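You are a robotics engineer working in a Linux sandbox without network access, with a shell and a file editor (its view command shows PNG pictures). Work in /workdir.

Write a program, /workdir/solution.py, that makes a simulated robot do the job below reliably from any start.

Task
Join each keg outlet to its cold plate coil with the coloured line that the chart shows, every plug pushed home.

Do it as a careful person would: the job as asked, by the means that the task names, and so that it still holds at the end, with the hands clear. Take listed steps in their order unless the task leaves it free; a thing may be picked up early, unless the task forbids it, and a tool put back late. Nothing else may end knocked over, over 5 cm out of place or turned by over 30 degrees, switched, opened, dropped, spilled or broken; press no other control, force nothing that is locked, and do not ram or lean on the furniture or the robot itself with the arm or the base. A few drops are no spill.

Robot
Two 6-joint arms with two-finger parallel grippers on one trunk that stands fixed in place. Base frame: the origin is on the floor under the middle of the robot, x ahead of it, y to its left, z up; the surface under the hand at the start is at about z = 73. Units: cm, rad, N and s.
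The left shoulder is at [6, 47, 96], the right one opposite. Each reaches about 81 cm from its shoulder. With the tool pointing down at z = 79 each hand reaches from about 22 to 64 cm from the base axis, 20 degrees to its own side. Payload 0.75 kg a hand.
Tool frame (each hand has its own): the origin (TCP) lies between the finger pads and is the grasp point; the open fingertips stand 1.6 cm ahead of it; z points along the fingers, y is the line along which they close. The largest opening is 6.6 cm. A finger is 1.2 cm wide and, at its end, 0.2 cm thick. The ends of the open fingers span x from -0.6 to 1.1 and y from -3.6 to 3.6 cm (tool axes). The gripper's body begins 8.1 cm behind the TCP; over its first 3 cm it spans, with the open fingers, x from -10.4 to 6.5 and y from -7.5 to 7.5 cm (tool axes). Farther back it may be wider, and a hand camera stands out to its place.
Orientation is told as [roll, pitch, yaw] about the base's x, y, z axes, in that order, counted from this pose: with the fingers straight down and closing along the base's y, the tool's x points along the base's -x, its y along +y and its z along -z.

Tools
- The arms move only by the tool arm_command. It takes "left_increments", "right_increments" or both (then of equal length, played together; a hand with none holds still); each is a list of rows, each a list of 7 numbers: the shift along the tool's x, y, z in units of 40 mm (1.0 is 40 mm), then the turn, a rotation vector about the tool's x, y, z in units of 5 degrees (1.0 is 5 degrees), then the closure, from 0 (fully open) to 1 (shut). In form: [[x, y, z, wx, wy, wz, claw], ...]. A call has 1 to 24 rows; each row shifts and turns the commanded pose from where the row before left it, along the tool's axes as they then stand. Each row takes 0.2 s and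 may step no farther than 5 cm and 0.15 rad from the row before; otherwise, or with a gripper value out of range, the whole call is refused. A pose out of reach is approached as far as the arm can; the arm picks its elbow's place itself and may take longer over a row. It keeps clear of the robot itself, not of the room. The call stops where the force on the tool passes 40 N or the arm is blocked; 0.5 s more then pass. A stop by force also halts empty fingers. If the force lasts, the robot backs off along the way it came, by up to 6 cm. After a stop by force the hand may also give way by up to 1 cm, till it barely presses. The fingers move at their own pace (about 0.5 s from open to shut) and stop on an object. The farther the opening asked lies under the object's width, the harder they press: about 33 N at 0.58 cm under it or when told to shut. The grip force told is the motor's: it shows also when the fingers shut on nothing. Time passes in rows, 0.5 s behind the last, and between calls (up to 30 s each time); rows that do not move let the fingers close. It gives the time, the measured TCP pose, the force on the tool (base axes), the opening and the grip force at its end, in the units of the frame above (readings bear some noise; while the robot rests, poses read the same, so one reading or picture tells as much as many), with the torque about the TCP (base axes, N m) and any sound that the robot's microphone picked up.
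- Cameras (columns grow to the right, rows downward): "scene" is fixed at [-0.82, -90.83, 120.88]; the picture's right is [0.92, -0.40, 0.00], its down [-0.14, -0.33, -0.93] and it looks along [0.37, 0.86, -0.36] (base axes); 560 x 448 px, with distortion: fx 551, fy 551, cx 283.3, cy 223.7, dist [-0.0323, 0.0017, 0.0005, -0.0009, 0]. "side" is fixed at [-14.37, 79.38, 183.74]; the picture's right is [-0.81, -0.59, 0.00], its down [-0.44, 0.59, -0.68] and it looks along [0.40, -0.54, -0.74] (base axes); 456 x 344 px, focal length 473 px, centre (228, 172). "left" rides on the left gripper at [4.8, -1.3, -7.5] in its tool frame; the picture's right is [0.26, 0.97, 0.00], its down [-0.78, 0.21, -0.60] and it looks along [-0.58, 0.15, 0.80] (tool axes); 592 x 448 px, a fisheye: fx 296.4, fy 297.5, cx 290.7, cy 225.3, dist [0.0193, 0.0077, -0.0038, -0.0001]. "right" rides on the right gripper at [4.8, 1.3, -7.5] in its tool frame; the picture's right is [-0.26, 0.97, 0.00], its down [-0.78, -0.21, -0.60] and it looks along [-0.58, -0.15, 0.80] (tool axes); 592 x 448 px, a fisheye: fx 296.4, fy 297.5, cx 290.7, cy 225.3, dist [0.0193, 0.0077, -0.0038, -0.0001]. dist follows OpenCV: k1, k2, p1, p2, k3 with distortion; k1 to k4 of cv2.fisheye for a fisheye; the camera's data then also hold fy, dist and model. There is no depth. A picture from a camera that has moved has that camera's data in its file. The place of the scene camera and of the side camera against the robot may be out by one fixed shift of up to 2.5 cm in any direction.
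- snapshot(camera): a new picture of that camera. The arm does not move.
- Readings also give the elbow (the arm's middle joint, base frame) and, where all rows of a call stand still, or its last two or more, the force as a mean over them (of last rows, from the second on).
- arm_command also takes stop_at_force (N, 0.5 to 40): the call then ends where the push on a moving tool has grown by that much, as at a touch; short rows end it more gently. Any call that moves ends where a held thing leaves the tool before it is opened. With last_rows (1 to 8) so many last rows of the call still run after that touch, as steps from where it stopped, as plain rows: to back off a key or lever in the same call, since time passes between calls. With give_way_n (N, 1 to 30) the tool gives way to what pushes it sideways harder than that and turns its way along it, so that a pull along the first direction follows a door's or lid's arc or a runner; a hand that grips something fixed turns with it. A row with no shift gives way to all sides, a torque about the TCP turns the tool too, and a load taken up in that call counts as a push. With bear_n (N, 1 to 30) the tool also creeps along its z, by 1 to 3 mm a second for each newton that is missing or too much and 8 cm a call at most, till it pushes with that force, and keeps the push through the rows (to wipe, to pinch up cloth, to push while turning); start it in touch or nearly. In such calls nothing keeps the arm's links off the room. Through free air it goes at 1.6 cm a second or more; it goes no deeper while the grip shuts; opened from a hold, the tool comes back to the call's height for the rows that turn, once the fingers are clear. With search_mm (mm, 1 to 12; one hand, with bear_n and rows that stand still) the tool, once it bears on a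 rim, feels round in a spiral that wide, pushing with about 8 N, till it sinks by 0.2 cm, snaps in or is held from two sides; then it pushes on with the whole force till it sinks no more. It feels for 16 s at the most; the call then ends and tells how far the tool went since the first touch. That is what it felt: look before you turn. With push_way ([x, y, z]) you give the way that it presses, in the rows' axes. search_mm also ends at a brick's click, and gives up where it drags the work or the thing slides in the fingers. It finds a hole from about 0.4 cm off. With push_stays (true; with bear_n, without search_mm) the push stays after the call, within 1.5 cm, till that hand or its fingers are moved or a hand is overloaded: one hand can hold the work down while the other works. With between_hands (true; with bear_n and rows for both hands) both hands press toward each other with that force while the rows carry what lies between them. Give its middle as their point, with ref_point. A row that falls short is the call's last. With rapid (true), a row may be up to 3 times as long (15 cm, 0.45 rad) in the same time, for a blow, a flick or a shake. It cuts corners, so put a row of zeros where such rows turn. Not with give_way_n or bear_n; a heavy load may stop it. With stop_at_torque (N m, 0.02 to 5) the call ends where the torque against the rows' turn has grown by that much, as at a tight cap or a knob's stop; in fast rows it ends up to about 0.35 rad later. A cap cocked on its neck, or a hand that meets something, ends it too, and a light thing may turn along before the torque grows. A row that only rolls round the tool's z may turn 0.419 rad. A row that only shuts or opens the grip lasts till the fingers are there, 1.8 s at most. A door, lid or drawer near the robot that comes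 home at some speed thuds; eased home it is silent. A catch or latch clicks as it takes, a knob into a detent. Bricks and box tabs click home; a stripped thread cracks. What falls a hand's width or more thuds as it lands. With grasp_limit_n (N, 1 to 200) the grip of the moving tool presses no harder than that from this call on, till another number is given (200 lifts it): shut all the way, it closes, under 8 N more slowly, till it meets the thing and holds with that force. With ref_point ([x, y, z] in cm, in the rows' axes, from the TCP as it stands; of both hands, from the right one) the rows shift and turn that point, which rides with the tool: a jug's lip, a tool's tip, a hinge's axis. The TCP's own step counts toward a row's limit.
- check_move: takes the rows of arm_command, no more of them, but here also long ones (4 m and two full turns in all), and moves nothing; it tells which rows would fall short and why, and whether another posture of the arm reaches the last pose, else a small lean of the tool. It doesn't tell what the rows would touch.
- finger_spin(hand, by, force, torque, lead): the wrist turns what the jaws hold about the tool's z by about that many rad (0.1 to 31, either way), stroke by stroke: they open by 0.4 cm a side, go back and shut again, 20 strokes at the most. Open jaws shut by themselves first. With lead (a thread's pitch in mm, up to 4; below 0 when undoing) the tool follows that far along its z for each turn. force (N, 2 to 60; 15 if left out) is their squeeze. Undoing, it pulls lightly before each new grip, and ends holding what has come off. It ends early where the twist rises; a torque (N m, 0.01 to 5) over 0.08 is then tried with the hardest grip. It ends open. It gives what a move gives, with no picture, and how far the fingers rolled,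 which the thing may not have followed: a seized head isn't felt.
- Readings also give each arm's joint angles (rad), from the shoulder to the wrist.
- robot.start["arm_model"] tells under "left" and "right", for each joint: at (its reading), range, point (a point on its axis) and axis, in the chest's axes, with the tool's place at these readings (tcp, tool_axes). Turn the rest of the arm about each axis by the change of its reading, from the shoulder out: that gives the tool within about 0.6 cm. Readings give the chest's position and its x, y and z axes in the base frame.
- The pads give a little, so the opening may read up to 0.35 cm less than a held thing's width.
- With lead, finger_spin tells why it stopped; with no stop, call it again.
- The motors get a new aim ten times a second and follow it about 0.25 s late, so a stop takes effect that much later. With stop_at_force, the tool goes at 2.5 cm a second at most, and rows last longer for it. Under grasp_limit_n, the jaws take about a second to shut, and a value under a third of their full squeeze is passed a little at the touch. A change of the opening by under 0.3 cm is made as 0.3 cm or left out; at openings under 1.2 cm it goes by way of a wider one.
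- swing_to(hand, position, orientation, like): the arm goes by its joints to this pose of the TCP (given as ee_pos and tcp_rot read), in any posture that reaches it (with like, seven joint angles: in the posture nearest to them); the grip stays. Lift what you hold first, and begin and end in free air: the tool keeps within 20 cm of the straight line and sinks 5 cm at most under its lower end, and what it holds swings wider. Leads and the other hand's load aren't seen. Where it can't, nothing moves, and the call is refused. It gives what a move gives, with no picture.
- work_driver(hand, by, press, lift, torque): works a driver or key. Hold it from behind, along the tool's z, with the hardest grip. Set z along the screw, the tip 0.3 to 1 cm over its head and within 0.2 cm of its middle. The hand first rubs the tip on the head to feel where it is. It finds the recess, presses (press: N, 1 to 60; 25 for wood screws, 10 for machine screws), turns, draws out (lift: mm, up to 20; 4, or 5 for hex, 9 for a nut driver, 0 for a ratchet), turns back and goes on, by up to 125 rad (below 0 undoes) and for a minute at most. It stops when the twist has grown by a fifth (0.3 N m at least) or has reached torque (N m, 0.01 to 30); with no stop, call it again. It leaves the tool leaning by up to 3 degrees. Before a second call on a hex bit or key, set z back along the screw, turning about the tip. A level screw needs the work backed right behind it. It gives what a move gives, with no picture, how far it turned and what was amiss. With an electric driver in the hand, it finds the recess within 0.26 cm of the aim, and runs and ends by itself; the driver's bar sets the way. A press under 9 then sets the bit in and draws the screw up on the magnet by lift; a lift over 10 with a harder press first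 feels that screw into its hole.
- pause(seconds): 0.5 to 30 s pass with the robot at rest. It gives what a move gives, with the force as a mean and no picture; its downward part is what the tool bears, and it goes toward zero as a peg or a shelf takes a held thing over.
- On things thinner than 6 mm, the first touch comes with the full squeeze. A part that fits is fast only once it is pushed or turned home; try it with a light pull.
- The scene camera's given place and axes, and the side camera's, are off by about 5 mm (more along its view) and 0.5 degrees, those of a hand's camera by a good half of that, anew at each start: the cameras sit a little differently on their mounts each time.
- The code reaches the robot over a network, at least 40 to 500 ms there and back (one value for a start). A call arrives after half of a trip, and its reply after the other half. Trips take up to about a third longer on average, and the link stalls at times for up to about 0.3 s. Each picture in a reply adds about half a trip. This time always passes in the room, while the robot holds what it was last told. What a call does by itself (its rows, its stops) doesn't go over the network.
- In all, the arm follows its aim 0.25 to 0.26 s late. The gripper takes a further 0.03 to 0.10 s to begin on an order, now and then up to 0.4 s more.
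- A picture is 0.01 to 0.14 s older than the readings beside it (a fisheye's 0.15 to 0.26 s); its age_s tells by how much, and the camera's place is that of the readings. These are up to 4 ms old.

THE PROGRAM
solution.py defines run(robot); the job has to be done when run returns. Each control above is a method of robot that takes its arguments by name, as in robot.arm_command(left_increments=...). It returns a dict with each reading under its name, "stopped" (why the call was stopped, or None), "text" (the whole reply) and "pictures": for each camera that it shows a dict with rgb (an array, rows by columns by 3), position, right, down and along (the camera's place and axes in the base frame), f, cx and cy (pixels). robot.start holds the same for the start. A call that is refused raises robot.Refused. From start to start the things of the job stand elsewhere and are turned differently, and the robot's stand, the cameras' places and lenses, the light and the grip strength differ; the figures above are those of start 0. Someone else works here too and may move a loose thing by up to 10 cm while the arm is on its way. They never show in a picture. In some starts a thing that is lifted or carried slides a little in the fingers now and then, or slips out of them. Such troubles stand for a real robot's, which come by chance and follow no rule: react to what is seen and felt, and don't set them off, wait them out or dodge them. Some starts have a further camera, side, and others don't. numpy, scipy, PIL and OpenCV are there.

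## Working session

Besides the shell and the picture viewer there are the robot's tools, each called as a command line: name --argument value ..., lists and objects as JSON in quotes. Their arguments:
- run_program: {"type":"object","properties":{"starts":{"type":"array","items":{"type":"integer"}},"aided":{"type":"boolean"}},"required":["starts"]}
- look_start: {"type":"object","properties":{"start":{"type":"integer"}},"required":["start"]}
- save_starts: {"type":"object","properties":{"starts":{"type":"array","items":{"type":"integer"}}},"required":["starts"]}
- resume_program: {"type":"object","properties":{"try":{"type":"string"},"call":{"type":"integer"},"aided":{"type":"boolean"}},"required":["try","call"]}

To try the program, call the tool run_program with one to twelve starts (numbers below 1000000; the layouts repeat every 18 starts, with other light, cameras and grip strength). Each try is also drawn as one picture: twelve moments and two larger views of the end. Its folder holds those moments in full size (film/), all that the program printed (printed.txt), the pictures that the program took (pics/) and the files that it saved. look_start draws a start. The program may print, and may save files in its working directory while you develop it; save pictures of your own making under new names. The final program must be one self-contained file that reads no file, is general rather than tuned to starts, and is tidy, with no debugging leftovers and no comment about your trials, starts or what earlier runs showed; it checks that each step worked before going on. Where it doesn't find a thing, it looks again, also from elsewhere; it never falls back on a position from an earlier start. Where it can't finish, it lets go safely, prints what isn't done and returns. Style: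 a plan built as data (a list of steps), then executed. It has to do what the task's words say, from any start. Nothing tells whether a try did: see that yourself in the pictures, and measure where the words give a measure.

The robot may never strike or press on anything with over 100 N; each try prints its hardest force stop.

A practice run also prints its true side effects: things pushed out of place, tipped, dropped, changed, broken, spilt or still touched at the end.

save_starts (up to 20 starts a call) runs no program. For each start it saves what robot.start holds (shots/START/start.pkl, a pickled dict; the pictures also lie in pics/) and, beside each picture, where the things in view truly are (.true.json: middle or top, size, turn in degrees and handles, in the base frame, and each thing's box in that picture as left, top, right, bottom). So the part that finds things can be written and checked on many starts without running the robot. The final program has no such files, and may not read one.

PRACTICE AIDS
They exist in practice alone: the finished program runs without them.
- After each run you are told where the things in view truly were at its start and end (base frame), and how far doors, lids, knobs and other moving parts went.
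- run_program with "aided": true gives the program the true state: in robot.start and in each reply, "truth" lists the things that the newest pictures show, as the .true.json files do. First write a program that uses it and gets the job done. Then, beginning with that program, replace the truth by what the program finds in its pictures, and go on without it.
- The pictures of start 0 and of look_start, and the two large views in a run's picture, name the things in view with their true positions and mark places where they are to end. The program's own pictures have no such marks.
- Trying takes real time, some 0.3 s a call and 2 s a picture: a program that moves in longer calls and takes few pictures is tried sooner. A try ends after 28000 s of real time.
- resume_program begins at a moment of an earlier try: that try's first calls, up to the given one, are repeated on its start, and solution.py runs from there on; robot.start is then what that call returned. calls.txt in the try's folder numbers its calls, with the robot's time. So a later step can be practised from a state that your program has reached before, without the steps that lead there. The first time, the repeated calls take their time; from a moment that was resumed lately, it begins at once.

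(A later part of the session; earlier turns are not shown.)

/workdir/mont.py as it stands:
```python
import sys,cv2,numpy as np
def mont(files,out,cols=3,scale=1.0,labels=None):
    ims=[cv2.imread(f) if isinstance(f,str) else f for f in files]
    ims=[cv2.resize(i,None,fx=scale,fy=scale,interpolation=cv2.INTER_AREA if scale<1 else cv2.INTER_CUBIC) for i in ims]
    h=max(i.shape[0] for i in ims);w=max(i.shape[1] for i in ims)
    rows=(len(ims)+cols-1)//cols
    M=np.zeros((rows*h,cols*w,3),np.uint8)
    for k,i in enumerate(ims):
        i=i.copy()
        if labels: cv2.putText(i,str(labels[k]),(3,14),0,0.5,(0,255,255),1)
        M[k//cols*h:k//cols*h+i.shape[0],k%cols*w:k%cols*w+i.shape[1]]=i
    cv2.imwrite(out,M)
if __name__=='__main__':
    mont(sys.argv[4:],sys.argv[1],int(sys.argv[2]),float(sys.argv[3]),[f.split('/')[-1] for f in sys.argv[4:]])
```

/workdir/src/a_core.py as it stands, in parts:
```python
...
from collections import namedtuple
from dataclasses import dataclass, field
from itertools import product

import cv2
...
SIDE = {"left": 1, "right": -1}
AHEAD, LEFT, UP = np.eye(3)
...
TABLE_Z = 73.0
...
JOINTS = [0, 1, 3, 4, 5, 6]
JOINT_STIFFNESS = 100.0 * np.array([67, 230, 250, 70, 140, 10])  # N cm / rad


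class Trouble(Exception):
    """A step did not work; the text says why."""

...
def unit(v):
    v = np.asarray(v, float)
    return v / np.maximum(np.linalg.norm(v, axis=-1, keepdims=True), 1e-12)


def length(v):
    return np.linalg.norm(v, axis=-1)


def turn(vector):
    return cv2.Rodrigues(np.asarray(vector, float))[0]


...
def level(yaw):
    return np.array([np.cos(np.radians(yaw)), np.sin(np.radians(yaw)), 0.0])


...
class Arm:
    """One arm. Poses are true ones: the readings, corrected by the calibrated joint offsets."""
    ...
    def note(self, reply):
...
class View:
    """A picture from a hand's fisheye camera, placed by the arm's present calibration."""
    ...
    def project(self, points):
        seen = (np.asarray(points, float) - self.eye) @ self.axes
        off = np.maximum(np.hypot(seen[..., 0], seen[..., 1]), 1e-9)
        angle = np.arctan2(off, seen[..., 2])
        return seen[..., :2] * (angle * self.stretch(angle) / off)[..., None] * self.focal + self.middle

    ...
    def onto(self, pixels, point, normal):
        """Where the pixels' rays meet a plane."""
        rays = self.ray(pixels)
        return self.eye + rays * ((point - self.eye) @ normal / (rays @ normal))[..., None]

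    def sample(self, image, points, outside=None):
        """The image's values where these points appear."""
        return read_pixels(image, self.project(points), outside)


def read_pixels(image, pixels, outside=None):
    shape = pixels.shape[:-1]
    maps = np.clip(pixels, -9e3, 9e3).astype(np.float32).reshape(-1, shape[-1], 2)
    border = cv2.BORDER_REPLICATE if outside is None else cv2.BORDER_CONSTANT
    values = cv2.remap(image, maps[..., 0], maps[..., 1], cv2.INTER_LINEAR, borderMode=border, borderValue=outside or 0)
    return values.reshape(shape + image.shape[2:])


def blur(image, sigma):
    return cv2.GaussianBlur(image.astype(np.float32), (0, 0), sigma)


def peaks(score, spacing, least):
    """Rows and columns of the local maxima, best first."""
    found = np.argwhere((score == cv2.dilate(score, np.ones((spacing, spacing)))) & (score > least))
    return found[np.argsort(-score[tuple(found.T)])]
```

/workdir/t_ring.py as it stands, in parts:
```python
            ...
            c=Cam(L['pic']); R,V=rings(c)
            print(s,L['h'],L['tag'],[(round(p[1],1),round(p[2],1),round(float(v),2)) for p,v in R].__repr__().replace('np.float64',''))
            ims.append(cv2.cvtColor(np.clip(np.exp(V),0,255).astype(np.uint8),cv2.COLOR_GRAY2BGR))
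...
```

View /workdir/v/a.png

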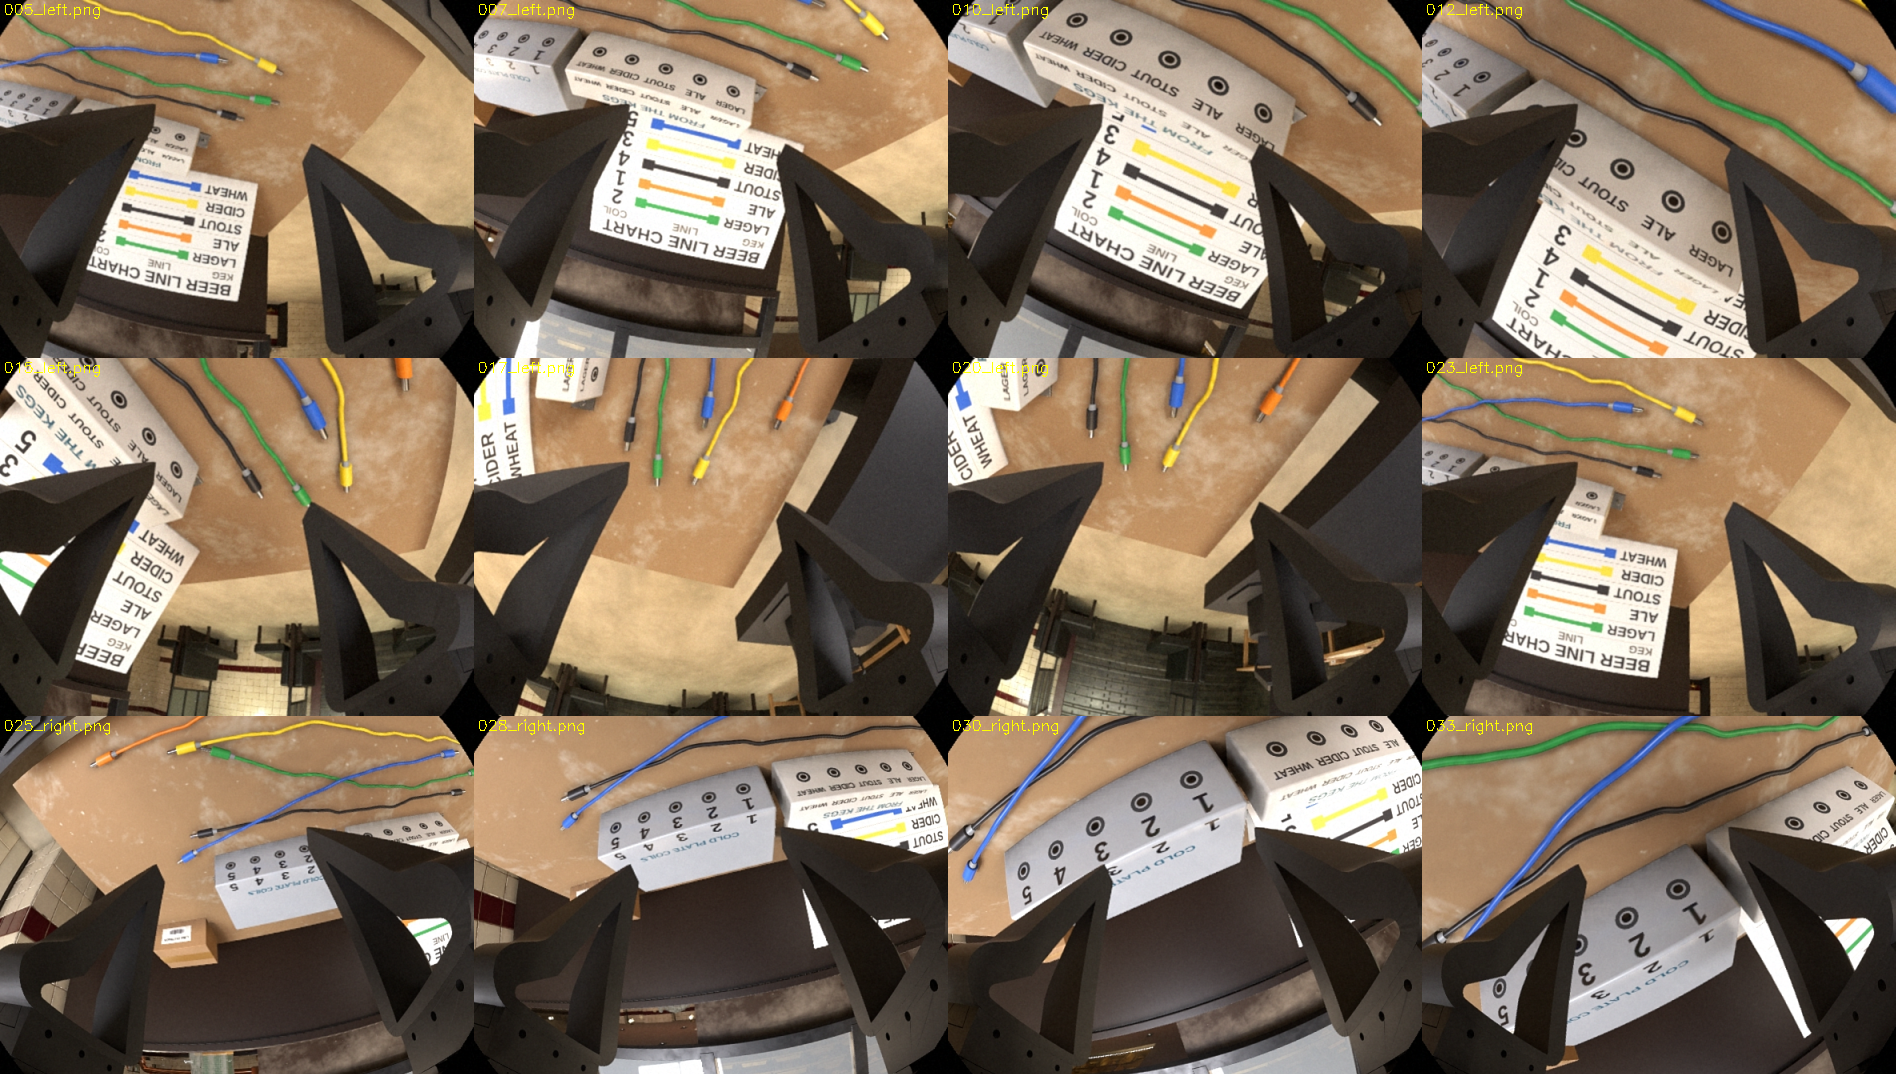

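```bash
cd /workdir; python - <<'EOF'
s=open('src/a_core.py').read()
s=s.replace("from dataclasses import dataclass, field\n","from dataclasses import dataclass, field\nfrom functools import cached_property\n")
s=s.replace('''        return read_pixels(image, self.project(points), outside)

''','''        return read_pixels(image, self.project(points), outside)

    def shows(self, points, margin=0.15):
        """Whether the points lie in the picture with no finger before them."""
        pixels = self.project(points)
        size = np.array(self.rgb.shape[1::-1])
        free = ((pixels > 2) & (pixels < size - 3)).all(-1) & (length(pixels - self.middle) < 1.07 * self.focal[0])
        eye, ends = (self.eye - self.tool.p) @ self.tool.R, (points - self.tool.p) @ self.tool.R
        for z in np.arange(FINGER[-1, 0], -7.0, -0.35):
            share = (z - eye[2]) / np.maximum(ends[..., 2] - eye[2], 1e-6)
            x, y = (eye[k] + share * (ends[..., k] - eye[k]) for k in (0, 1))
            front, back, thick = finger_section(z)
            out = np.abs(y) - self.width / 2
            free &= ~((share < 1) & (x > front - margin) & (x < back + margin) & (out > -margin) & (out < thick + margin))
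        return free

    @cached_property
    def table_colour(self):
        spots = grid(np.arange(24, 50, 0.5), np.arange(-50, 50, 0.5), TABLE_Z)
        seen = self.shows(spots, 0.5)
        return np.median(self.sample(self.rgb, spots)[seen] if seen.any() else self.rgb.reshape(-1, 3), 0)

    @cached_property
    def masks(self):
        """Where each line's colour and the plugs' grey show, judged against the table's colour."""
        red, green, blue = np.moveaxis(np.log((blur(self.rgb, 0.7) + 8) / (self.table_colour + 8)), -1, 0)
        warm, cool, light = red - green, blue - green, (red + green + blue) / 3
        neutral = (cool < 0.55) & (warm > -0.45)
        masks = {"green": (warm < -0.5) & (cool < 0.25),
                 "blue": (cool > 0.55) & (warm < -0.33),
                 "yellow": (cool < -0.27) & (warm < 0.04) & (warm > -0.45) & (green > -0.35),
                 "orange": (warm - cool > 0.42) & (warm >= 0.04) & (red > -0.3),
                 "black": neutral & (light < -0.35) & (cool > 0.04) & (warm < 0.02),
                 "grey": neutral & (light >= -0.35) & (cool > 0.13) & (warm < -0.08)}
        return {name: blur(mask, 0.7) for name, mask in masks.items()}

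    @cached_property
    def contrast(self):
        """Two colour differences and the brightness, in which outlines are sought."""
        soft = blur(self.rgb, 0.7)
        return np.dstack([soft[..., 0] - soft[..., 1], soft[..., 2] - soft[..., 1], 0.6 * soft.mean(2)])

    @cached_property
    def brightness(self):
        return np.log(self.rgb.astype(np.float32).mean(2) + 12)


def finger_section(z):
    """A finger's least and greatest x and its thickness at this z of the tool."""
    return [np.interp(z, FINGER[:, 0], FINGER[:, k]) for k in (1, 2, 3)]


def grid(xs, ys, z):
    x, y = np.meshgrid(xs, ys, indexing="ij")
    return np.stack([x, y, np.full(x.shape, z)], -1)

''')
s=s.replace('''# N cm / rad
''','''# N cm / rad
# A finger in the tool's frame, from its root to its tip: z, least x, greatest x, thickness.
FINGER = np.array([[-8.1, -3.4, 2.8, 4.2], [-5.5, -2.7, 2.8, 3.4], [-4.5, -2.4, 2.5, 3.0],
                   [-3.8, -2.2, 1.8, 2.1], [1.6, -0.6, 0.6, 0.2]])
''')
open('src/a_core.py','w').write(s)
EOF
cat > src/b_vision.py <<'EOF'
# ---------------------------------------------------------------- sockets

RING_RADIUS = 1.0


@dataclass
class Box:
    """A row of five sockets in an upright face; yaw is the way that the plugs go in."""
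    middle: np.ndarray
    yaw: float
    pitch: float

    @property
    def inward(self):
        return level(self.yaw)

    @property
    def across(self):
        return level(self.yaw + 90)

    @property
    def sockets(self):
        """From left to right."""
        return self.middle + self.pitch * np.arange(2, -3, -1)[:, None] * self.across

    def face(self, centre, half_width, half_height, step):
        """Points on the face round a centre, laid out as an upright picture."""
        right, down = (np.arange(-round(half / step), round(half / step) + 1) * step for half in (half_width, half_height))
        return centre - right[None, :, None] * self.across - down[:, None, None] * UP

    def distance(self, points):
        """How far the points lie outside the housing."""
        off = points - self.middle
        gaps = np.stack([np.abs(off @ self.inward - 8) - 8, np.abs(off @ self.across) - 2 * self.pitch - 4.2,
                         off[..., 2] - 4.7], -1)
        return length(np.maximum(gaps, 0)) + np.minimum(gaps.max(-1), 0)


def ring_pattern(radius):
    """A socket's look, for a radius in pixels: a dark hole, a bright rim and a dark ring."""
    steps = np.arange(-int(1.3 * radius), int(1.3 * radius) + 1) / radius
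    off = np.hypot(*np.meshgrid(steps, steps))
    return blur(((off > 0.42) & (off < 0.63)) | (off > 1), 0.09 * radius)


def find_rings(view, face, radii, least):
    """Places on a grid of face points that look like sockets, with their scores."""
    picture, step = view.sample(view.brightness, face), length(face[0, 1] - face[0, 0])
    score = np.zeros_like(picture)
    for radius in radii:
        pattern = ring_pattern(radius / step)
        rim = len(pattern) // 2
        inner = score[rim:-rim, rim:-rim]
        np.maximum(inner, cv2.matchTemplate(picture, pattern, cv2.TM_CCOEFF_NORMED), out=inner)
    rings = []
    for i, j in peaks(score, 15, least)[:30]:
        place = face[i, j].copy()
        for low, high in (((i - 1, j), (i + 1, j)), ((i, j - 1), (i, j + 1))):
            bend = 2 * score[i, j] - score[low] - score[high]
            place += (face[high] - face[i, j]) * (score[high] - score[low]) / (2 * bend + 1e-9)
        rings.append((place, float(score[i, j])))
    return [ring for ring in rings if view.shows(ring[0], 0.0)]


def find_rows(view, box):
    """Every row of five evenly spaced sockets near a box's plane, each from left to right."""
    rings = find_rings(view, box.face(box.middle, 32, 9, 0.1), RING_RADIUS * np.arange(0.7, 1.45, 0.1), 0.6)
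    places, scores = np.array([r[0] for r in rings]), np.array([r[1] for r in rings])
    rows = []
    for first, last in product(places, repeat=2):
        span = (first - last) @ box.across
        if 14 < span < 28 and abs(first[2] - last[2]) < 0.25 * span:
            gaps = length(np.linspace(first, last, 5)[:, None] - places)
            if gaps.min(1).max() < 0.035 * span and scores[gaps.argmin(1)].mean() > 0.72:
                rows.append(places[gaps.argmin(1)])
    return rows


# ---------------------------------------------------------------- plugs

COLOURS = ("green", "orange", "black", "yellow", "blue")
PLUG_RADIUS, CORD_RADIUS = 0.8, 0.3
# Collar, body and pin: where each begins along the plug and its radius there, then its end likewise.
PLUG_PARTS = np.array([[-2.7, 0.40, -1.9, 0.48], [-1.9, PLUG_RADIUS, 1.1, PLUG_RADIUS], [1.1, 0.29, 2.7, 0.29]])
PLUG_TIP = PLUG_PARTS[2, 2]
PIN_LENGTH = PLUG_TIP - PLUG_PARTS[2, 0]


@dataclass
class Plug:
    colour: str
    centre: np.ndarray
    axis: np.ndarray
    score: float = 0.0
    view: View = field(default=None, repr=False)

    def at(self, along):
        return self.centre + along * self.axis


def plug_likeness(view, colour, centres, axes):
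    """How well plugs of this colour, so placed, would explain the picture (0 to 1)."""
    sideways = unit(np.cross(axes, view.eye - centres))
    facing = np.cross(sideways, axes)

    def cover(name, alongs, acrosses, height=0.0):
        along, across = (v.reshape(-1, 1) for v in np.meshgrid(alongs, acrosses))
        points = (centres + height * facing)[:, None] + along * axes[:, None] + across * sideways[:, None]
        return view.sample(view.masks[name], points, 0).mean(1)

    body = cover(colour, (-1.4, -0.9, -0.4, 0.1, 0.7), (-0.5, 0, 0.5), 0.3)
    flanks = 1 - cover(colour, (-1.4, -0.4, 0.6), (-1.2, 1.2))
    front = 1 - cover(colour, (2.3, 2.9), (-0.6, 0.6)) / 2 - cover(colour, (3.3, 3.8), (0,)) / 2
    collar = cover("grey", (-2.4, -2.2), (-0.15, 0.15), 0.4)
    cord = cover(colour, (-3.2, -3.6), (-0.1, 0.1), 0.2)
    return body * flanks * front * (0.4 + 0.6 * collar) * (0.5 + 0.5 * cord)


def plug_outline(eye, centre, axis):
    """Points on the edges that a plug shows to the eye, and the edges' directions."""
    height = (eye - centre) @ axis
    toward = eye - centre - height * axis
    far, toward = length(toward), unit(toward)
    edges = []
    for part, (start, start_r, end, end_r) in enumerate(PLUG_PARTS):
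        slope = (end_r - start_r) / (end - start)
        flank = np.arccos(np.clip((start_r + slope * (height - start)) / far, -1, 1))
        for share, sign in product(np.linspace(0, 1, (6, 14, 7)[part])[1:-1], (-1, 1)):
            edges.append((start + share * (end - start), start_r + share * (end_r - start_r), sign * flank, False))
        for along, radius, outward in ((start, start_r, -1), (end, end_r, 1)):
            on_body = part != 1 and PLUG_PARTS[1, 0] <= along <= PLUG_PARTS[1, 2]
            near_side = on_body or (height - along) * outward < 0
            for share in np.linspace(-0.75, 0.75, (5, 11, 5)[part]):
                edges.append((along, radius, share * flank if near_side else np.pi + share * (np.pi - flank), True))
    along, radius, angle, is_rim = np.array(edges).T[..., None]
    radial = np.cos(angle) * toward + np.sin(angle) * np.cross(axis, toward)
    points = centre + along * axis + radius * radial
    sight = points[:, None] + unit(eye - points)[:, None] * np.arange(0.1, 3.5, 0.1)[:, None] - centre
    depth = sight @ axis
    off = length(sight - depth[..., None] * axis)
    hidden = np.zeros(len(points), bool)
    for start, start_r, end, end_r in [*PLUG_PARTS, (PLUG_PARTS[0, 0] - 1.5, CORD_RADIUS, PLUG_PARTS[0, 0], CORD_RADIUS)]:
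        hidden |= ((depth > start) & (depth < end) & (off < np.interp(depth, (start, end), (start_r, end_r)) - 0.02)).any(1)
    return points[~hidden], np.where(is_rim > 0, np.cross(axis, radial), axis)[~hidden]


def nearest_edges(view, pixels, normals, reach):
    """For each pixel the strongest edge along its normal: how far off it lies and its weight."""
    steps = np.arange(-reach - 1, reach + 1.01, 0.25)
    profile = read_pixels(view.contrast, pixels[:, None] + normals[:, None] * steps[:, None])
    slope, steps = length(profile[:, 4:] - profile[:, :-4]), steps[2:-2]
    crest = np.pad((slope[:, 1:-1] >= slope[:, 2:]) & (slope[:, 1:-1] >= slope[:, :-2]), ((0, 0), (1, 1)))
    best = np.argmax(slope * crest * np.exp(-0.6 * (steps / reach) ** 2), 1)[:, None]
    strength = np.take_along_axis(slope * crest, best, 1)
    top = np.clip(slope - 0.7 * strength, 0, None) * (np.abs(steps - steps[best]) < 1.3)
    return top @ steps / (top.sum(1) + 1e-9), np.clip(strength[:, 0] / 12, 0, 1)


def fit_plug(view, plug, doubt, reaches=(3, 2, 2)):
    """Fit a plug to the edges in the picture; doubt(centre, axis) weighs what is known besides.

    Returns the fitted plug and the share of its outline that lies on an edge."""
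    centre, axis = plug.centre, plug.axis
    for reach in reaches:
        points, directions = plug_outline(view.eye, centre, axis)
        seen = view.shows(points, -0.08)
        if seen.sum() < 12:
            return plug, 0.0
        points, directions = points[seen], directions[seen]
        pixels = view.project(points)
        normals = unit(view.project(points + 0.02 * directions) - pixels) @ [[0, 1], [-1, 0]]
        offsets, weights = nearest_edges(view, pixels, normals, reach)
        sideways = unit(np.cross(axis, UP))
        pivots = np.array([sideways, np.cross(sideways, axis)])

        def misses(x):
            R = turn(x[3:] @ pivots)
            moved = view.project(centre + x[:3] + (points - centre) @ R.T)
            return np.r_[(((moved - pixels) * normals).sum(1) - offsets) * weights, doubt(centre + x[:3], R @ axis)]

        fit = least_squares(misses, np.zeros(5), loss="cauchy", f_scale=max(0.5, reach / 4), max_nfev=12)
        centre, axis = centre + fit.x[:3], turn(fit.x[3:] @ pivots) @ axis
    agreement = np.mean((np.abs(fit.fun[:len(points)]) < 0.8) & (weights > 0.5))
    return Plug(plug.colour, centre, axis, plug.score, view), float(agreement)


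def find_plugs(view, table, colours=COLOURS):
    """The plugs that the picture shows lying on the table, best first."""
    height = table + PLUG_RADIUS
    spots = grid(np.arange(12, 70, 0.2), np.arange(-64, 64, 0.2), height)
    seen = cv2.resize(view.shows(spots[::2, ::2]).astype(np.uint8), spots.shape[1::-1]) * (length(spots - view.eye) < 58)
    pixels = view.project(spots)
    yaw, along, across = (v.reshape(-1, 1) for v in
                          np.meshgrid(np.radians(np.arange(0, 360, 9)), np.arange(-0.6, 1.3, 0.3), (-0.3, 0, 0.3)))
    axes = np.cos(yaw) * AHEAD + np.sin(yaw) * LEFT
    plugs = []
    for colour in colours:
        plan = read_pixels(view.masks[colour], pixels, 0)
        blobs = (blur(plan, 3.5) - 0.6 * blur(plan, 10)) * seen * (blur(plan, 12) < 0.55)
        for i, j in peaks(blobs, 11, 0.3)[:20]:
            centres = spots[i, j] + along * axes + across * np.cross(axes, UP)
            scores = plug_likeness(view, colour, centres, axes)
            best = scores.argmax()
            if scores[best] > 0.35:
                plugs.append(Plug(colour, centres[best], axes[best], float(scores[best]), view))
    found = []
    for plug in sorted(plugs, key=lambda p: -p.score):
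        if view.shows(np.array([plug.at(-2.3), plug.at(1.1)]), 0.0).all() and not any(same(plug, p, 2.5) for p in found):
            plug, agreement = fit_plug(view, plug, lambda centre, axis: [5 * (centre[2] - height), 10 * axis[2]])
            plug.score = float(np.sqrt(plug.score * agreement))
            if plug.score > 0.5 and abs(plug.centre[2] - height) < 3 and abs(plug.axis[2]) < 0.45:
                found.append(plug)
    return sorted(found, key=lambda p: -p.score)


def same(a, b, within):
    return a.colour == b.colour and length(a.centre - b.centre) < within


# ---------------------------------------------------------------- calibration

OFFSET_SPREAD = np.radians([1.2, 1.2, 1.2, 3.5, 3.5, 3.5])
MOUNT_SPREAD = np.r_[[0.2] * 3, np.radians([0.35] * 3)]
VIEW_SPREAD = np.r_[[0.1] * 3, np.radians([0.25] * 3)]


def calibrate(arms, boxes, ring_sights, plug_groups):
    """Adjust the joint offsets, the cameras' mounts and the boxes till all pictures agree.

    ring_sights lists (view, box, socket numbers, pixels); plug_groups lists the sightings of
    each plug as (view, pixel). Returns the table's height and the typical miss in pixels."""
    views = list(dict.fromkeys([s[0] for s in ring_sights] + [view for group in plug_groups for view, _ in group]))

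    def misses(x):
        rest = list(x)
        take = lambda count: np.array([rest.pop(0) for _ in range(count)])
        doubts = []
        for arm in arms:
            doubts += [take(6), take(6)]
            arm.offsets, arm.mount_error = doubts[-2] * OFFSET_SPREAD, doubts[-1] * MOUNT_SPREAD
        for box in boxes:
            box.middle, (box.yaw, box.pitch) = take(3), take(2)
        doubts.append(take(1))
        height = TABLE_Z + PLUG_RADIUS + 0.4 * doubts[-1][0]
        for view in views:
            doubts.append(take(6))
            view.place()
            slack = doubts[-1] * VIEW_SPREAD
            view.eye, view.axes = view.eye + slack[:3], turn(slack[3:]) @ view.axes
        errors = [(view.project(box.sockets[numbers]) - pixels).ravel() for view, box, numbers, pixels in ring_sights]
        for group in plug_groups:
            places = np.array([view.onto(pixel, height * UP, UP) for view, pixel in group])
            weights = np.array([length(view.eye - places[0]) ** -2 for view, _ in group])
            errors += [0.6 * (view.project(weights @ places / weights.sum()) - pixel) for view, pixel in group]
        errors = np.concatenate(errors) / 0.3
        return np.concatenate([errors / (1 + (errors / tolerance) ** 2) ** 0.25, *doubts])

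    x = np.concatenate([*(np.r_[arm.offsets / OFFSET_SPREAD, arm.mount_error / MOUNT_SPREAD] for arm in arms),
                        *(np.r_[box.middle, box.yaw, box.pitch] for box in boxes), np.zeros(1 + 6 * len(views))])
    for tolerance in (30.0, 2.0):
        x = least_squares(misses, x, max_nfev=8, diff_step=None).x
    typical = 0.3 * np.median(np.abs(misses(x)[:-(12 * len(arms) + 1 + 6 * len(views))]))
    for view in views:
        view.place()
    return TABLE_Z + 0.4 * x[12 * len(arms) + 5 * len(boxes)], typical


EOF
cat > replay.py <<'EOF'
import pickle,sys,time,glob
from mont import mont
import numpy as np
np.set_printoptions(precision=2, suppress=True, linewidth=170)
exec(''.join(open(f).read() for f in sorted(glob.glob('/workdir/src/[a-d]_*.py'))))
def load(run):
    D=pickle.load(open(f'/workdir/runs/{run}/log.pkl','rb'))
    class R: start=D['start']
    arms={h:Arm(R,h) for h in SIDE}; V=[]
    for L in D['log']:
        a=arms[L['h']]; a.note(L['r']); v=View(a,L['pic']); v.tag=L['tag']; v.truth=L['truth']; V.append(v)
    return arms,V
def true_plug(v,p):
    return min((np.array(t['centre']) for t in v.truth if t['name']==p.colour+' line plug'),key=lambda t:length(t-p.centre),default=np.zeros(3))
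EOF
cat > t8.py <<'EOF'
from replay import *
use=sys.argv[1].split(',')
for s in (1,5,7,9,15):
    arms,V=load(f'013_start{s}'); t0=time.time()
    boxes={}; rs=[]; groups=[]
    for v in V:
        if v.tag not in use: continue
        h=v.arm.hand
        rows=find_rows(v,Box(np.array([53.,14*v.arm.side,77.]),0,5))
        if v.tag=='box':
            r=max(rows,key=lambda r:r[2][1]*v.arm.side); boxes[h]=Box(r.mean(0),0.,5.)
        v.rows=rows; v.plugs=find_plugs(v,73)
    for v in V:
        if v.tag not in use: continue
        for r in v.rows:
            b=min(boxes.values(),key=lambda b:length(b.middle-r.mean(0))); rs.append((v,b,np.arange(5),v.project(r)))
        for p in v.plugs:
            if p.score<.6: continue
            g=[g for g in groups if same(g[0],p,10)]
            if g: g[0].append(p)
            else: groups.append([p])
    t1=time.time()
    G=[[(p.view,p.view.project(p.centre)) for p in g] for g in groups if len(g)>1]
    table,typ=calibrate(list(arms.values()),list(boxes.values()),rs,G)
    print(s,'t',round(t1-t0,1),round(time.time()-t1,1),'rows',[len(v.rows) for v in V if v.tag in use],'plugs',[len(v.plugs) for v in V if v.tag in use],'table',round(table,2),'typ',round(typ,2))
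    for h in SIDE: print('  ',boxes[h].middle,round(boxes[h].yaw,1),round(boxes[h].pitch,2),np.degrees(arms[h].offsets).round(1),arms[h].mount_error[:3])
    E={}
    for v in V:
        v.place()
        for p in find_plugs(v,table):
            e=p.centre-true_plug(v,p)
            if length(e)>2: print('   FALSE',v.tag,v.arm.hand,p.colour,p.centre,round(p.score,2))
            else: E.setdefault(v.arm.hand,[]).append(np.r_[e,p.score])
    for h in E: e=np.array(E[h]); print('  ',h,len(e),e.mean(0),e.std(0),e[:,3].min().round(2))
EOF
python t8.py far,box,near,over
```

```text
1 t 2.0 1.9 rows [0, 1, 1, 0, 0, 1, 1, 0] plugs [3, 1, 1, 2, 4, 4, 2, 3] table 73.06 typ 0.01
   [53.46  9.5  77.48] 0.1 4.98 [ 0.1 -0.2 -0.  -1.2  1.  -1.2] [-0.03  0.02 -0.01]
   [ 53.19 -19.62  77.6 ] -0.3 5.01 [-0.4  0.  -0.2  0.4  1.3 -1.7] [-0.01  0.11  0.03]
   FALSE low left black [ 59.45 -17.24  73.53] 0.69
   FALSE side left green [32.49 38.95 72.43] 0.88
   FALSE over left green [32.22 38.91 70.98] 0.92
   FALSE lean left yellow [29.98 23.03 71.73] 0.93
   FALSE lean left orange [25.57 35.57 72.01] 0.83
   FALSE box right black [ 53.88 -46.72  72.67] 0.91
   FALSE box right black [57.51 13.08 73.79] 0.57
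   FALSE over right orange [ 24.9  -27.11  71.9 ] 0.86
   FALSE lean right yellow [ 25.42 -40.67  71.65] 0.86
   FALSE park right yellow [ 26.5  -39.51  71.82] 0.82
   left 16 [ 0.04  0.31 -0.99  0.87] [0.28 0.4  0.5  0.09] 0.62
   right 21 [-0.23 -0.13 -0.43  0.84] [0.32 0.44 0.58 0.11] 0.54
5 t 2.0 2.3 rows [0, 1, 1, 0, 0, 1, 1, 0] plugs [5, 3, 2, 5, 3, 4, 3, 4] table 72.99 typ 0.04
   [52.7   8.67 78.21] -1.4 4.96 [ 0.1 -0.7  0.3  1.7 -0.5  1.2] [-0.05 -0.23 -0.06]
   [ 53.31 -19.77  77.34] -0.7 4.95 [-0.6  0.3  0.3 -0.3  0.8 -1.2] [ 0.29  0.05 -0.08]
   FALSE near left black [ 58.14 -17.89  73.75] 0.56
   FALSE park left yellow [29.98 38.36 71.39] 0.83
   FALSE box right blue [ 48.79 -41.48  72.15] 0.91
   FALSE near right black [ 65.09 -40.67  73.76] 0.54
   FALSE near right black [58.21  8.1  73.84] 0.51
   FALSE side right green [ 35.27 -39.57  72.02] 0.87
   FALSE side right blue [ 48.19 -41.97  71.91] 0.83
   FALSE over right black [ 51.64 -31.97  71.92] 0.83
   FALSE over right yellow [ 27.18 -24.    72.  ] 0.79
   FALSE over right orange [ 22.53 -35.33  71.36] 0.78
   FALSE lean right black [ 51.54 -32.35  72.1 ] 0.86
   FALSE lean right green [ 34.89 -39.24  71.89] 0.86
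   FALSE park right black [ 52.95 -31.78  71.4 ] 0.69
   left 26 [ 0.17 -0.24 -0.23  0.9 ] [0.32 0.28 0.32 0.05] 0.79
   right 16 [-0.08 -0.35 -0.65  0.82] [0.47 0.54 0.5  0.09] 0.56
7 t 2.0 2.6 rows [0, 2, 1, 0, 0, 1, 1, 0] plugs [5, 4, 3, 3, 2, 3, 2, 2] table 72.78 typ 0.08
   [53.43 19.65 77.32] 1.0 5.05 [-1.2 -0.4  0.5  3.   0.8 -5.3] [-0.11  0.05 -0.02]
   [53.53 -8.99 77.8 ] 1.3 4.9 [ 0.8  0.3 -0.1 -3.7 -2.1  1.8] [ 0.26  0.18 -0.1 ]
   FALSE box left black [58.39 -7.73 73.58] 0.58
   FALSE box left black [58.19 -1.78 73.59] 0.51
   FALSE box left black [ 58.59 -13.71  73.58] 0.5
   FALSE near left black [58.99 -9.93 73.61] 0.6
   FALSE near left black [ 58.16 -15.04  73.54] 0.5
   FALSE low left black [ 60.78 -18.43  72.87] 0.63
   FALSE over left yellow [25.82 21.96 71.45] 0.85
   FALSE lean left orange [22.57 34.84 72.04] 0.72
   FALSE park left black [46.92 45.82 71.7 ] 0.93
   FALSE far right green [ 34.08 -17.44  72.91] 0.96
   FALSE far right yellow [ 40.92 -37.31  71.1 ] 0.91
   FALSE far right blue [ 54.28 -28.02  72.2 ] 0.81
   FALSE box right yellow [ 40.16 -37.27  72.16] 0.89
   FALSE box right blue [ 53.66 -28.07  72.52] 0.88
   FALSE box right black [ 53.22 -15.36  73.09] 0.78
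   FALSE box right black [58.85 14.13 73.56] 0.58
   FALSE box right black [59.42  3.63 73.57] 0.57
   FALSE near right black [ 62.19 -22.33  75.86] 0.56
   FALSE side right blue [ 53.   -28.52  72.7 ] 0.91
   FALSE side right yellow [ 39.49 -37.76  72.18] 0.85
   FALSE side right black [ 53.24 -16.08  72.61] 0.72
   FALSE over right green [ 33.68 -17.8   72.2 ] 0.86
   FALSE over right orange [ 27.54 -28.08  71.14] 0.82
   FALSE lean right green [ 33.48 -18.15  71.8 ] 0.88
   FALSE lean right yellow [ 39.64 -37.68  71.92] 0.84
   FALSE lean right blue [ 53.28 -28.54  72.48] 0.84
   FALSE park right blue [ 53.89 -28.2   72.13] 0.86
   FALSE park right yellow [ 40.45 -37.44  71.07] 0.84
   left 23 [-0.19  0.01 -0.43  0.86] [0.37 0.23 0.4  0.06] 0.73
   right 8 [ 1.65 -0.1  -0.42  0.8 ] [0.17 0.19 0.25 0.07] 0.68
9 t 1.9 2.0 rows [0, 1, 1, 0, 0, 1, 1, 0] plugs [4, 3, 1, 5, 5, 2, 3, 1] table 73.12 typ 0.02
   [53.52  9.39 77.76] -0.2 5.02 [-0.   0.1 -0.8  0.1  0.9  4.2] [-0.19  0.12  0.16]
   [ 53.33 -19.63  77.6 ] 0.2 4.98 [-0.  -0.1 -0.1 -0.2  0.2  0.7] [-0.08 -0.03  0.02]
   FALSE low left black [ 59.53 -18.05  73.38] 0.64
   FALSE over left yellow [35.88 31.11 71.74] 0.91
   FALSE over left green [42.75 33.22 71.73] 0.84
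   FALSE far right yellow [ 30.49 -30.8   71.91] 0.89
   FALSE low right black [ 64.48 -24.41  76.4 ] 0.52
   FALSE over right green [ 31.88 -26.16  71.3 ] 0.93
   FALSE over right yellow [ 29.27 -31.37  71.07] 0.78
   left 24 [ 0.34  0.35 -0.55  0.9 ] [0.27 0.32 0.46 0.03] 0.81
   right 22 [ 0.24 -0.32 -0.47  0.78] [0.29 0.34 0.57 0.12] 0.53
15 t 1.9 1.3 rows [0, 1, 1, 0, 0, 1, 1, 0] plugs [4, 4, 2, 3, 2, 1, 3, 1] table 72.89 typ 0.01
   [53.03 18.29 77.43] -1.1 4.99 [-0.  -0.4  0.2  2.7  0.4 -0.9] [ 0.03  0.17 -0.01]
   [ 53.94 -10.99  76.93] -1.3 4.97 [-0.   0.2  0.2 -3.9  0.7  1.5] [0.01 0.   0.01]
   FALSE box left green [46.39 22.47 71.67] 0.92
   FALSE box left blue [47.77 41.52 72.21] 0.89
   FALSE near left black [ 59.51 -19.99  72.01] 0.56
   FALSE near left black [ 57.55 -10.84  73.66] 0.54
   FALSE low left black [ 57.96 -11.7   73.93] 0.63
   FALSE low left black [ 59.32 -20.28  72.63] 0.62
   FALSE side left blue [69.5  44.62 73.67] 0.5
   FALSE over left green [45.45 22.27 71.66] 0.98
   FALSE over left yellow [31.64 32.57 71.57] 0.89
   FALSE lean left orange [23.13 34.91 71.53] 0.86
   FALSE far right yellow [ 31.52 -29.38  71.05] 0.9
   FALSE far right blue [ 49.89 -19.95  72.1 ] 0.9
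   FALSE far right black [ 54.07 -32.23  71.03] 0.81
   FALSE box right green [ 42.37 -40.41  71.57] 0.94
   FALSE box right black [ 53.85 -32.9   71.51] 0.91
   FALSE near right black [ 53.02 -32.64  72.45] 0.92
   FALSE near right blue [ 49.57 -20.59  72.61] 0.89
   FALSE near right black [ 62.82 -25.19  74.84] 0.54
   FALSE low right black [ 71.62 -19.    71.92] 0.63
   FALSE low right black [59.29 -3.98 73.71] 0.51
   FALSE low right black [68.28 -9.   74.41] 0.51
   FALSE side right black [ 53.02 -33.37  71.58] 0.96
   FALSE side right blue [ 49.34 -20.91  72.16] 0.94
   FALSE side right green [ 41.52 -41.47  71.13] 0.9
   FALSE side right yellow [ 30.26 -30.73  71.64] 0.78
   FALSE over right orange [ 23.97 -28.11  71.43] 0.84
   FALSE over right black [ 52.56 -32.47  70.88] 0.81
   FALSE lean right black [ 52.63 -33.05  71.41] 0.95
   FALSE park right blue [ 49.96 -19.77  71.81] 0.91
   FALSE park right yellow [ 31.19 -29.17  71.57] 0.9
   FALSE park right black [ 53.98 -32.11  70.83] 0.84
   left 22 [ 0.05 -0.59 -1.13  0.88] [0.29 0.51 0.53 0.11] 0.55
   right 5 [ 0.18 -1.09 -0.6   0.79] [0.51 0.39 0.39 0.11] 0.6
```

```bash
cd /workdir; python - <<'EOF'
s=open('src/b_vision.py').read()
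s=s.replace('''            return np.r_[(((moved - pixels) * normals).sum(1) - offsets) * weights, doubt(centre + x[:3], R @ axis)]

        fit = least_squares(misses, np.zeros(5), loss="cauchy", f_scale=max(0.5, reach / 4), max_nfev=12)''','''            errors = (((moved - pixels) * normals).sum(1) - offsets) * weights
            return np.r_[soften(errors, max(0.5, reach / 4)), doubt(centre + x[:3], R @ axis)]

        fit = least_squares(misses, np.zeros(5), max_nfev=12)''')
s=s.replace("np.abs(fit.fun[:len(points)]) < 0.8","np.abs(fit.fun[:len(points)]) < 0.57")
s=s.replace("[5 * (centre[2] - height), 10 * axis[2]]","[10 * (centre[2] - height), 15 * axis[2]]")
s=s.replace("errors / (1 + (errors / tolerance) ** 2) ** 0.25","soften(errors, tolerance)").replace(", diff_step=None","")
open('src/b_vision.py','w').write(s)
s=open('src/a_core.py').read()
s=s.replace('''def turn(vector):''','''def soften(errors, tolerance):
    """Errors as a least-squares fit should count them, so that stray ones pull little."""
    return np.sign(errors) * tolerance * np.sqrt(np.log1p((errors / tolerance) ** 2))


def turn(vector):''')
open('src/a_core.py','w').write(s)
EOF
cat > t9.py <<'EOF'
from replay import *
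YC={1:-5,5:-5,7:5,9:-5,15:4}
ALL={}
for s in (1,5,7,9,15):
    arms,V=load(f'013_start{s}')
    for v in V:
        v.obs=[(true_plug(v,p),v.project(p.centre),p) for p in find_plugs(v,73) if p.score>.65 and length(true_plug(v,p)-p.centre)<6]
        v.rings=[v.project(p) for p,sc in find_rings(v,Box(np.array([53.,0,77.]),0,5).face(np.array([53.,0,77]),40,9,.1),np.arange(.7,1.45,.1),.78)]
    def res(x,use,slack=None):
        r=[]
        for k,a in enumerate(arms.values()): a.offsets=x[12*k:12*k+6]*OFFSET_SPREAD; a.mount_error=x[12*k+6:12*k+12]*MOUNT_SPREAD
        S=np.vstack([Box(np.array([53.5+x[24],YC[s]+x[25]*3+d,77.5]),0,5).sockets for d in(14.5,-14.5)])
        for v in V:
            v.place(); e=[v.project(T)-uv for T,uv,p in v.obs]
            if use:
                U=v.project(S); e+=[(U-uv)[length(U-uv).argmin()] for uv in v.rings]
            v.e=np.array(e); r+=e
        return np.r_[soften(np.concatenate(r),2),x]
    x=least_squares(res,np.zeros(26),args=(0,)).x; x=least_squares(res,x,args=(1,)).x; res(x,1)
    print(s,'box',round(53.5+x[24],2),round(YC[s]+3*x[25],2))
    for h,a in arms.items():
        print('  ',h,np.degrees(a.offsets).round(1),a.mount_error[:3],np.degrees(a.mount_error[3:]).round(1))
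        print('     ',' '.join(f"{v.tag}{len(v.e)}:{np.median(v.e,0).round(1)}" for v in V if v.arm is a and len(v.e)))
    ALL[s]={h:(a.offsets,a.mount_error) for h,a in arms.items()}
    D=[]
    for v in V:
        for T,uv,p in v.obs:
            q=Plug(p.colour,v.onto(uv,T,UP),p.axis); 
            f,ag=fit_plug(v,q,lambda c,a:[10*a[2]],(3,2,2,2)); D.append((length(T-v.eye),length(f.centre-v.eye)/length(T-v.eye),ag))
    D=np.array(D); print('   scale',[(lo,np.median(D[(D[:,0]>lo)&(D[:,0]<lo+10),1]).round(3)) for lo in(10,20,30,40) if ((D[:,0]>lo)&(D[:,0]<lo+10)).any()])
pickle.dump(ALL,open('ref13.pkl','wb'))
EOF
python t9.py 2>&1 | sed 's/np.float64//g'
```

```text
1 box 53.46 -5.01
   left [ 0.2  0.1 -0.3 -1.3  1.2 -1.2] [ 0.03 -0.03 -0.3 ] [-0.  -0.1  0. ]
      far9:[0.3 0.1] box9:[-0.1 -0.6] near7:[0.1 0.2] low6:[0.1 0.3] side9:[-0.6 -0.3] over5:[ 0.2 -0.2] lean5:[-0.  1.] park4:[0.2 0.8]
   right [-0.6  0.2 -0.4  0.3  1.3 -1.9] [-0.03  0.22  0.2 ] [-0.4 -0.1 -0.1]
      far9:[-0.4 -0.3] box13:[-0.3  0.2] near10:[ 0.  -0.1] low7:[-0.1  0. ] side10:[ 0.5 -0. ] over6:[-0.3 -0.5] lean7:[0.2 0.3] park9:[0.3 0.1]
   scale [(20, (1.04)), (30, (1.041)), (40, (1.081))]
5 box 53.45 -5.03
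   left [-0.8 -0.4  0.5  2.3 -0.5  1.4] [-0.08 -0.24  0.17] [ 0.4 -0.1  0.1]
      far11:[0. 0.] box10:[-0.2 -0.1] near8:[0.1 0. ] low5:[-0.2  0.2] side9:[ 0.1 -0.3] over6:[-0.1  0.2] lean5:[0.1 0.2] park8:[ 0.  -0.1]
   right [-0.5  0.3  0.  -0.6  1.1 -1.5] [ 0.57  0.18 -0.34] [ 0. -0. -0.]
      far12:[-0.3  0. ] box14:[-0.2 -0. ] near9:[ 0.2 -0.2] low7:[-0.2  0.3] side10:[0.2 0.2] over7:[-0.7 -0.9] lean7:[1.  0.6] park11:[ 0.3 -0. ]
   scale [(20, (1.036)), (30, (1.041)), (40, (1.053))]
7 box 53.44 5.03
   left [-1.1 -0.7  0.5  2.6  1.  -6.1] [0.15 0.15 0.22] [0.2 0.3 0. ]
      far9:[ 0.5 -0.3] box12:[-0.2 -0.5] near9:[0.1 0.2] low7:[-0.2 -0.1] side10:[-0.3  0.2] over8:[ 0.2 -0.1] lean7:[-0.1 -0.7] park6:[0.4 0.4]
   right [ 1.2  0.3 -0.2 -2.3 -0.8  2.2] [ 0.1   0.26 -0.4 ] [ 0.2 -0.  -0. ]
      far12:[ 0.2 -0. ] box11:[ 0.1 -0.1] near8:[ 0.1 -0.1] low7:[-0.  0.] side8:[-0.2  0.1] over5:[ 0.3 -0.2] lean5:[-0.1  0.1] park11:[-0.2  0.1]
   scale [(20, (1.037)), (30, (1.047)), (40, (1.06))]
9 box 53.48 -5.0
   left [ 0.   0.1 -0.5  0.4  0.7  4.2] [-0.3   0.16  0.45] [ 0.1 -0.5 -0.1]
      far9:[-0.3  0. ] box11:[-0.2  0.3] near6:[0.2 0. ] low6:[-0.1  0. ] side7:[ 0.  -0.1] over6:[-0.   0.2] lean6:[ 0.  -0.1] park8:[ 0.3 -0.2]
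   right [ 0.3  0.4 -0.7 -0.2  0.7  0.9] [-0.15 -0.13  0.04] [-0.2 -0.2  0. ]
      far11:[0.1 0. ] box12:[0.5 0.4] near10:[-0.3  0. ] low6:[-0.  0.] side9:[-0.1 -0.2] over5:[0.1 0.3] lean6:[-0.3 -0.3] park11:[-0.3 -0.3]
   scale [(20, (1.037)), (30, (1.041)), (40, (1.041))]
15 box 53.45 5.03
   left [-1.1 -0.5  0.3  2.7  0.6 -1. ] [ 0.17  0.33 -0.22] [-0.2 -0.2 -0.1]
      far11:[ 0.1 -0.2] box13:[ 0.4 -0.3] near9:[-0.3  0.1] low7:[-0.1  0. ] side10:[-0.1 -0.3] over7:[-0.1 -0.1] lean7:[0.  0.4] park10:[0.  0.6]
   right [ 1.3  0.5 -0.8 -4.3  1.4  1.5] [ 0.32  0.34 -0.37] [ 0.  -0.  -0.1]
      far11:[-0.  -0.1] box11:[0.  0.1] near9:[-0.1  0. ] low7:[-0.1  0.3] side8:[ 0.6 -0.2] over5:[ 0.1 -0. ] lean3:[0.  0.5] park9:[-0.   0.1]
   scale [(10, (1.039)), (20, (1.045)), (30, (1.054)), (40, (1.047))]
```

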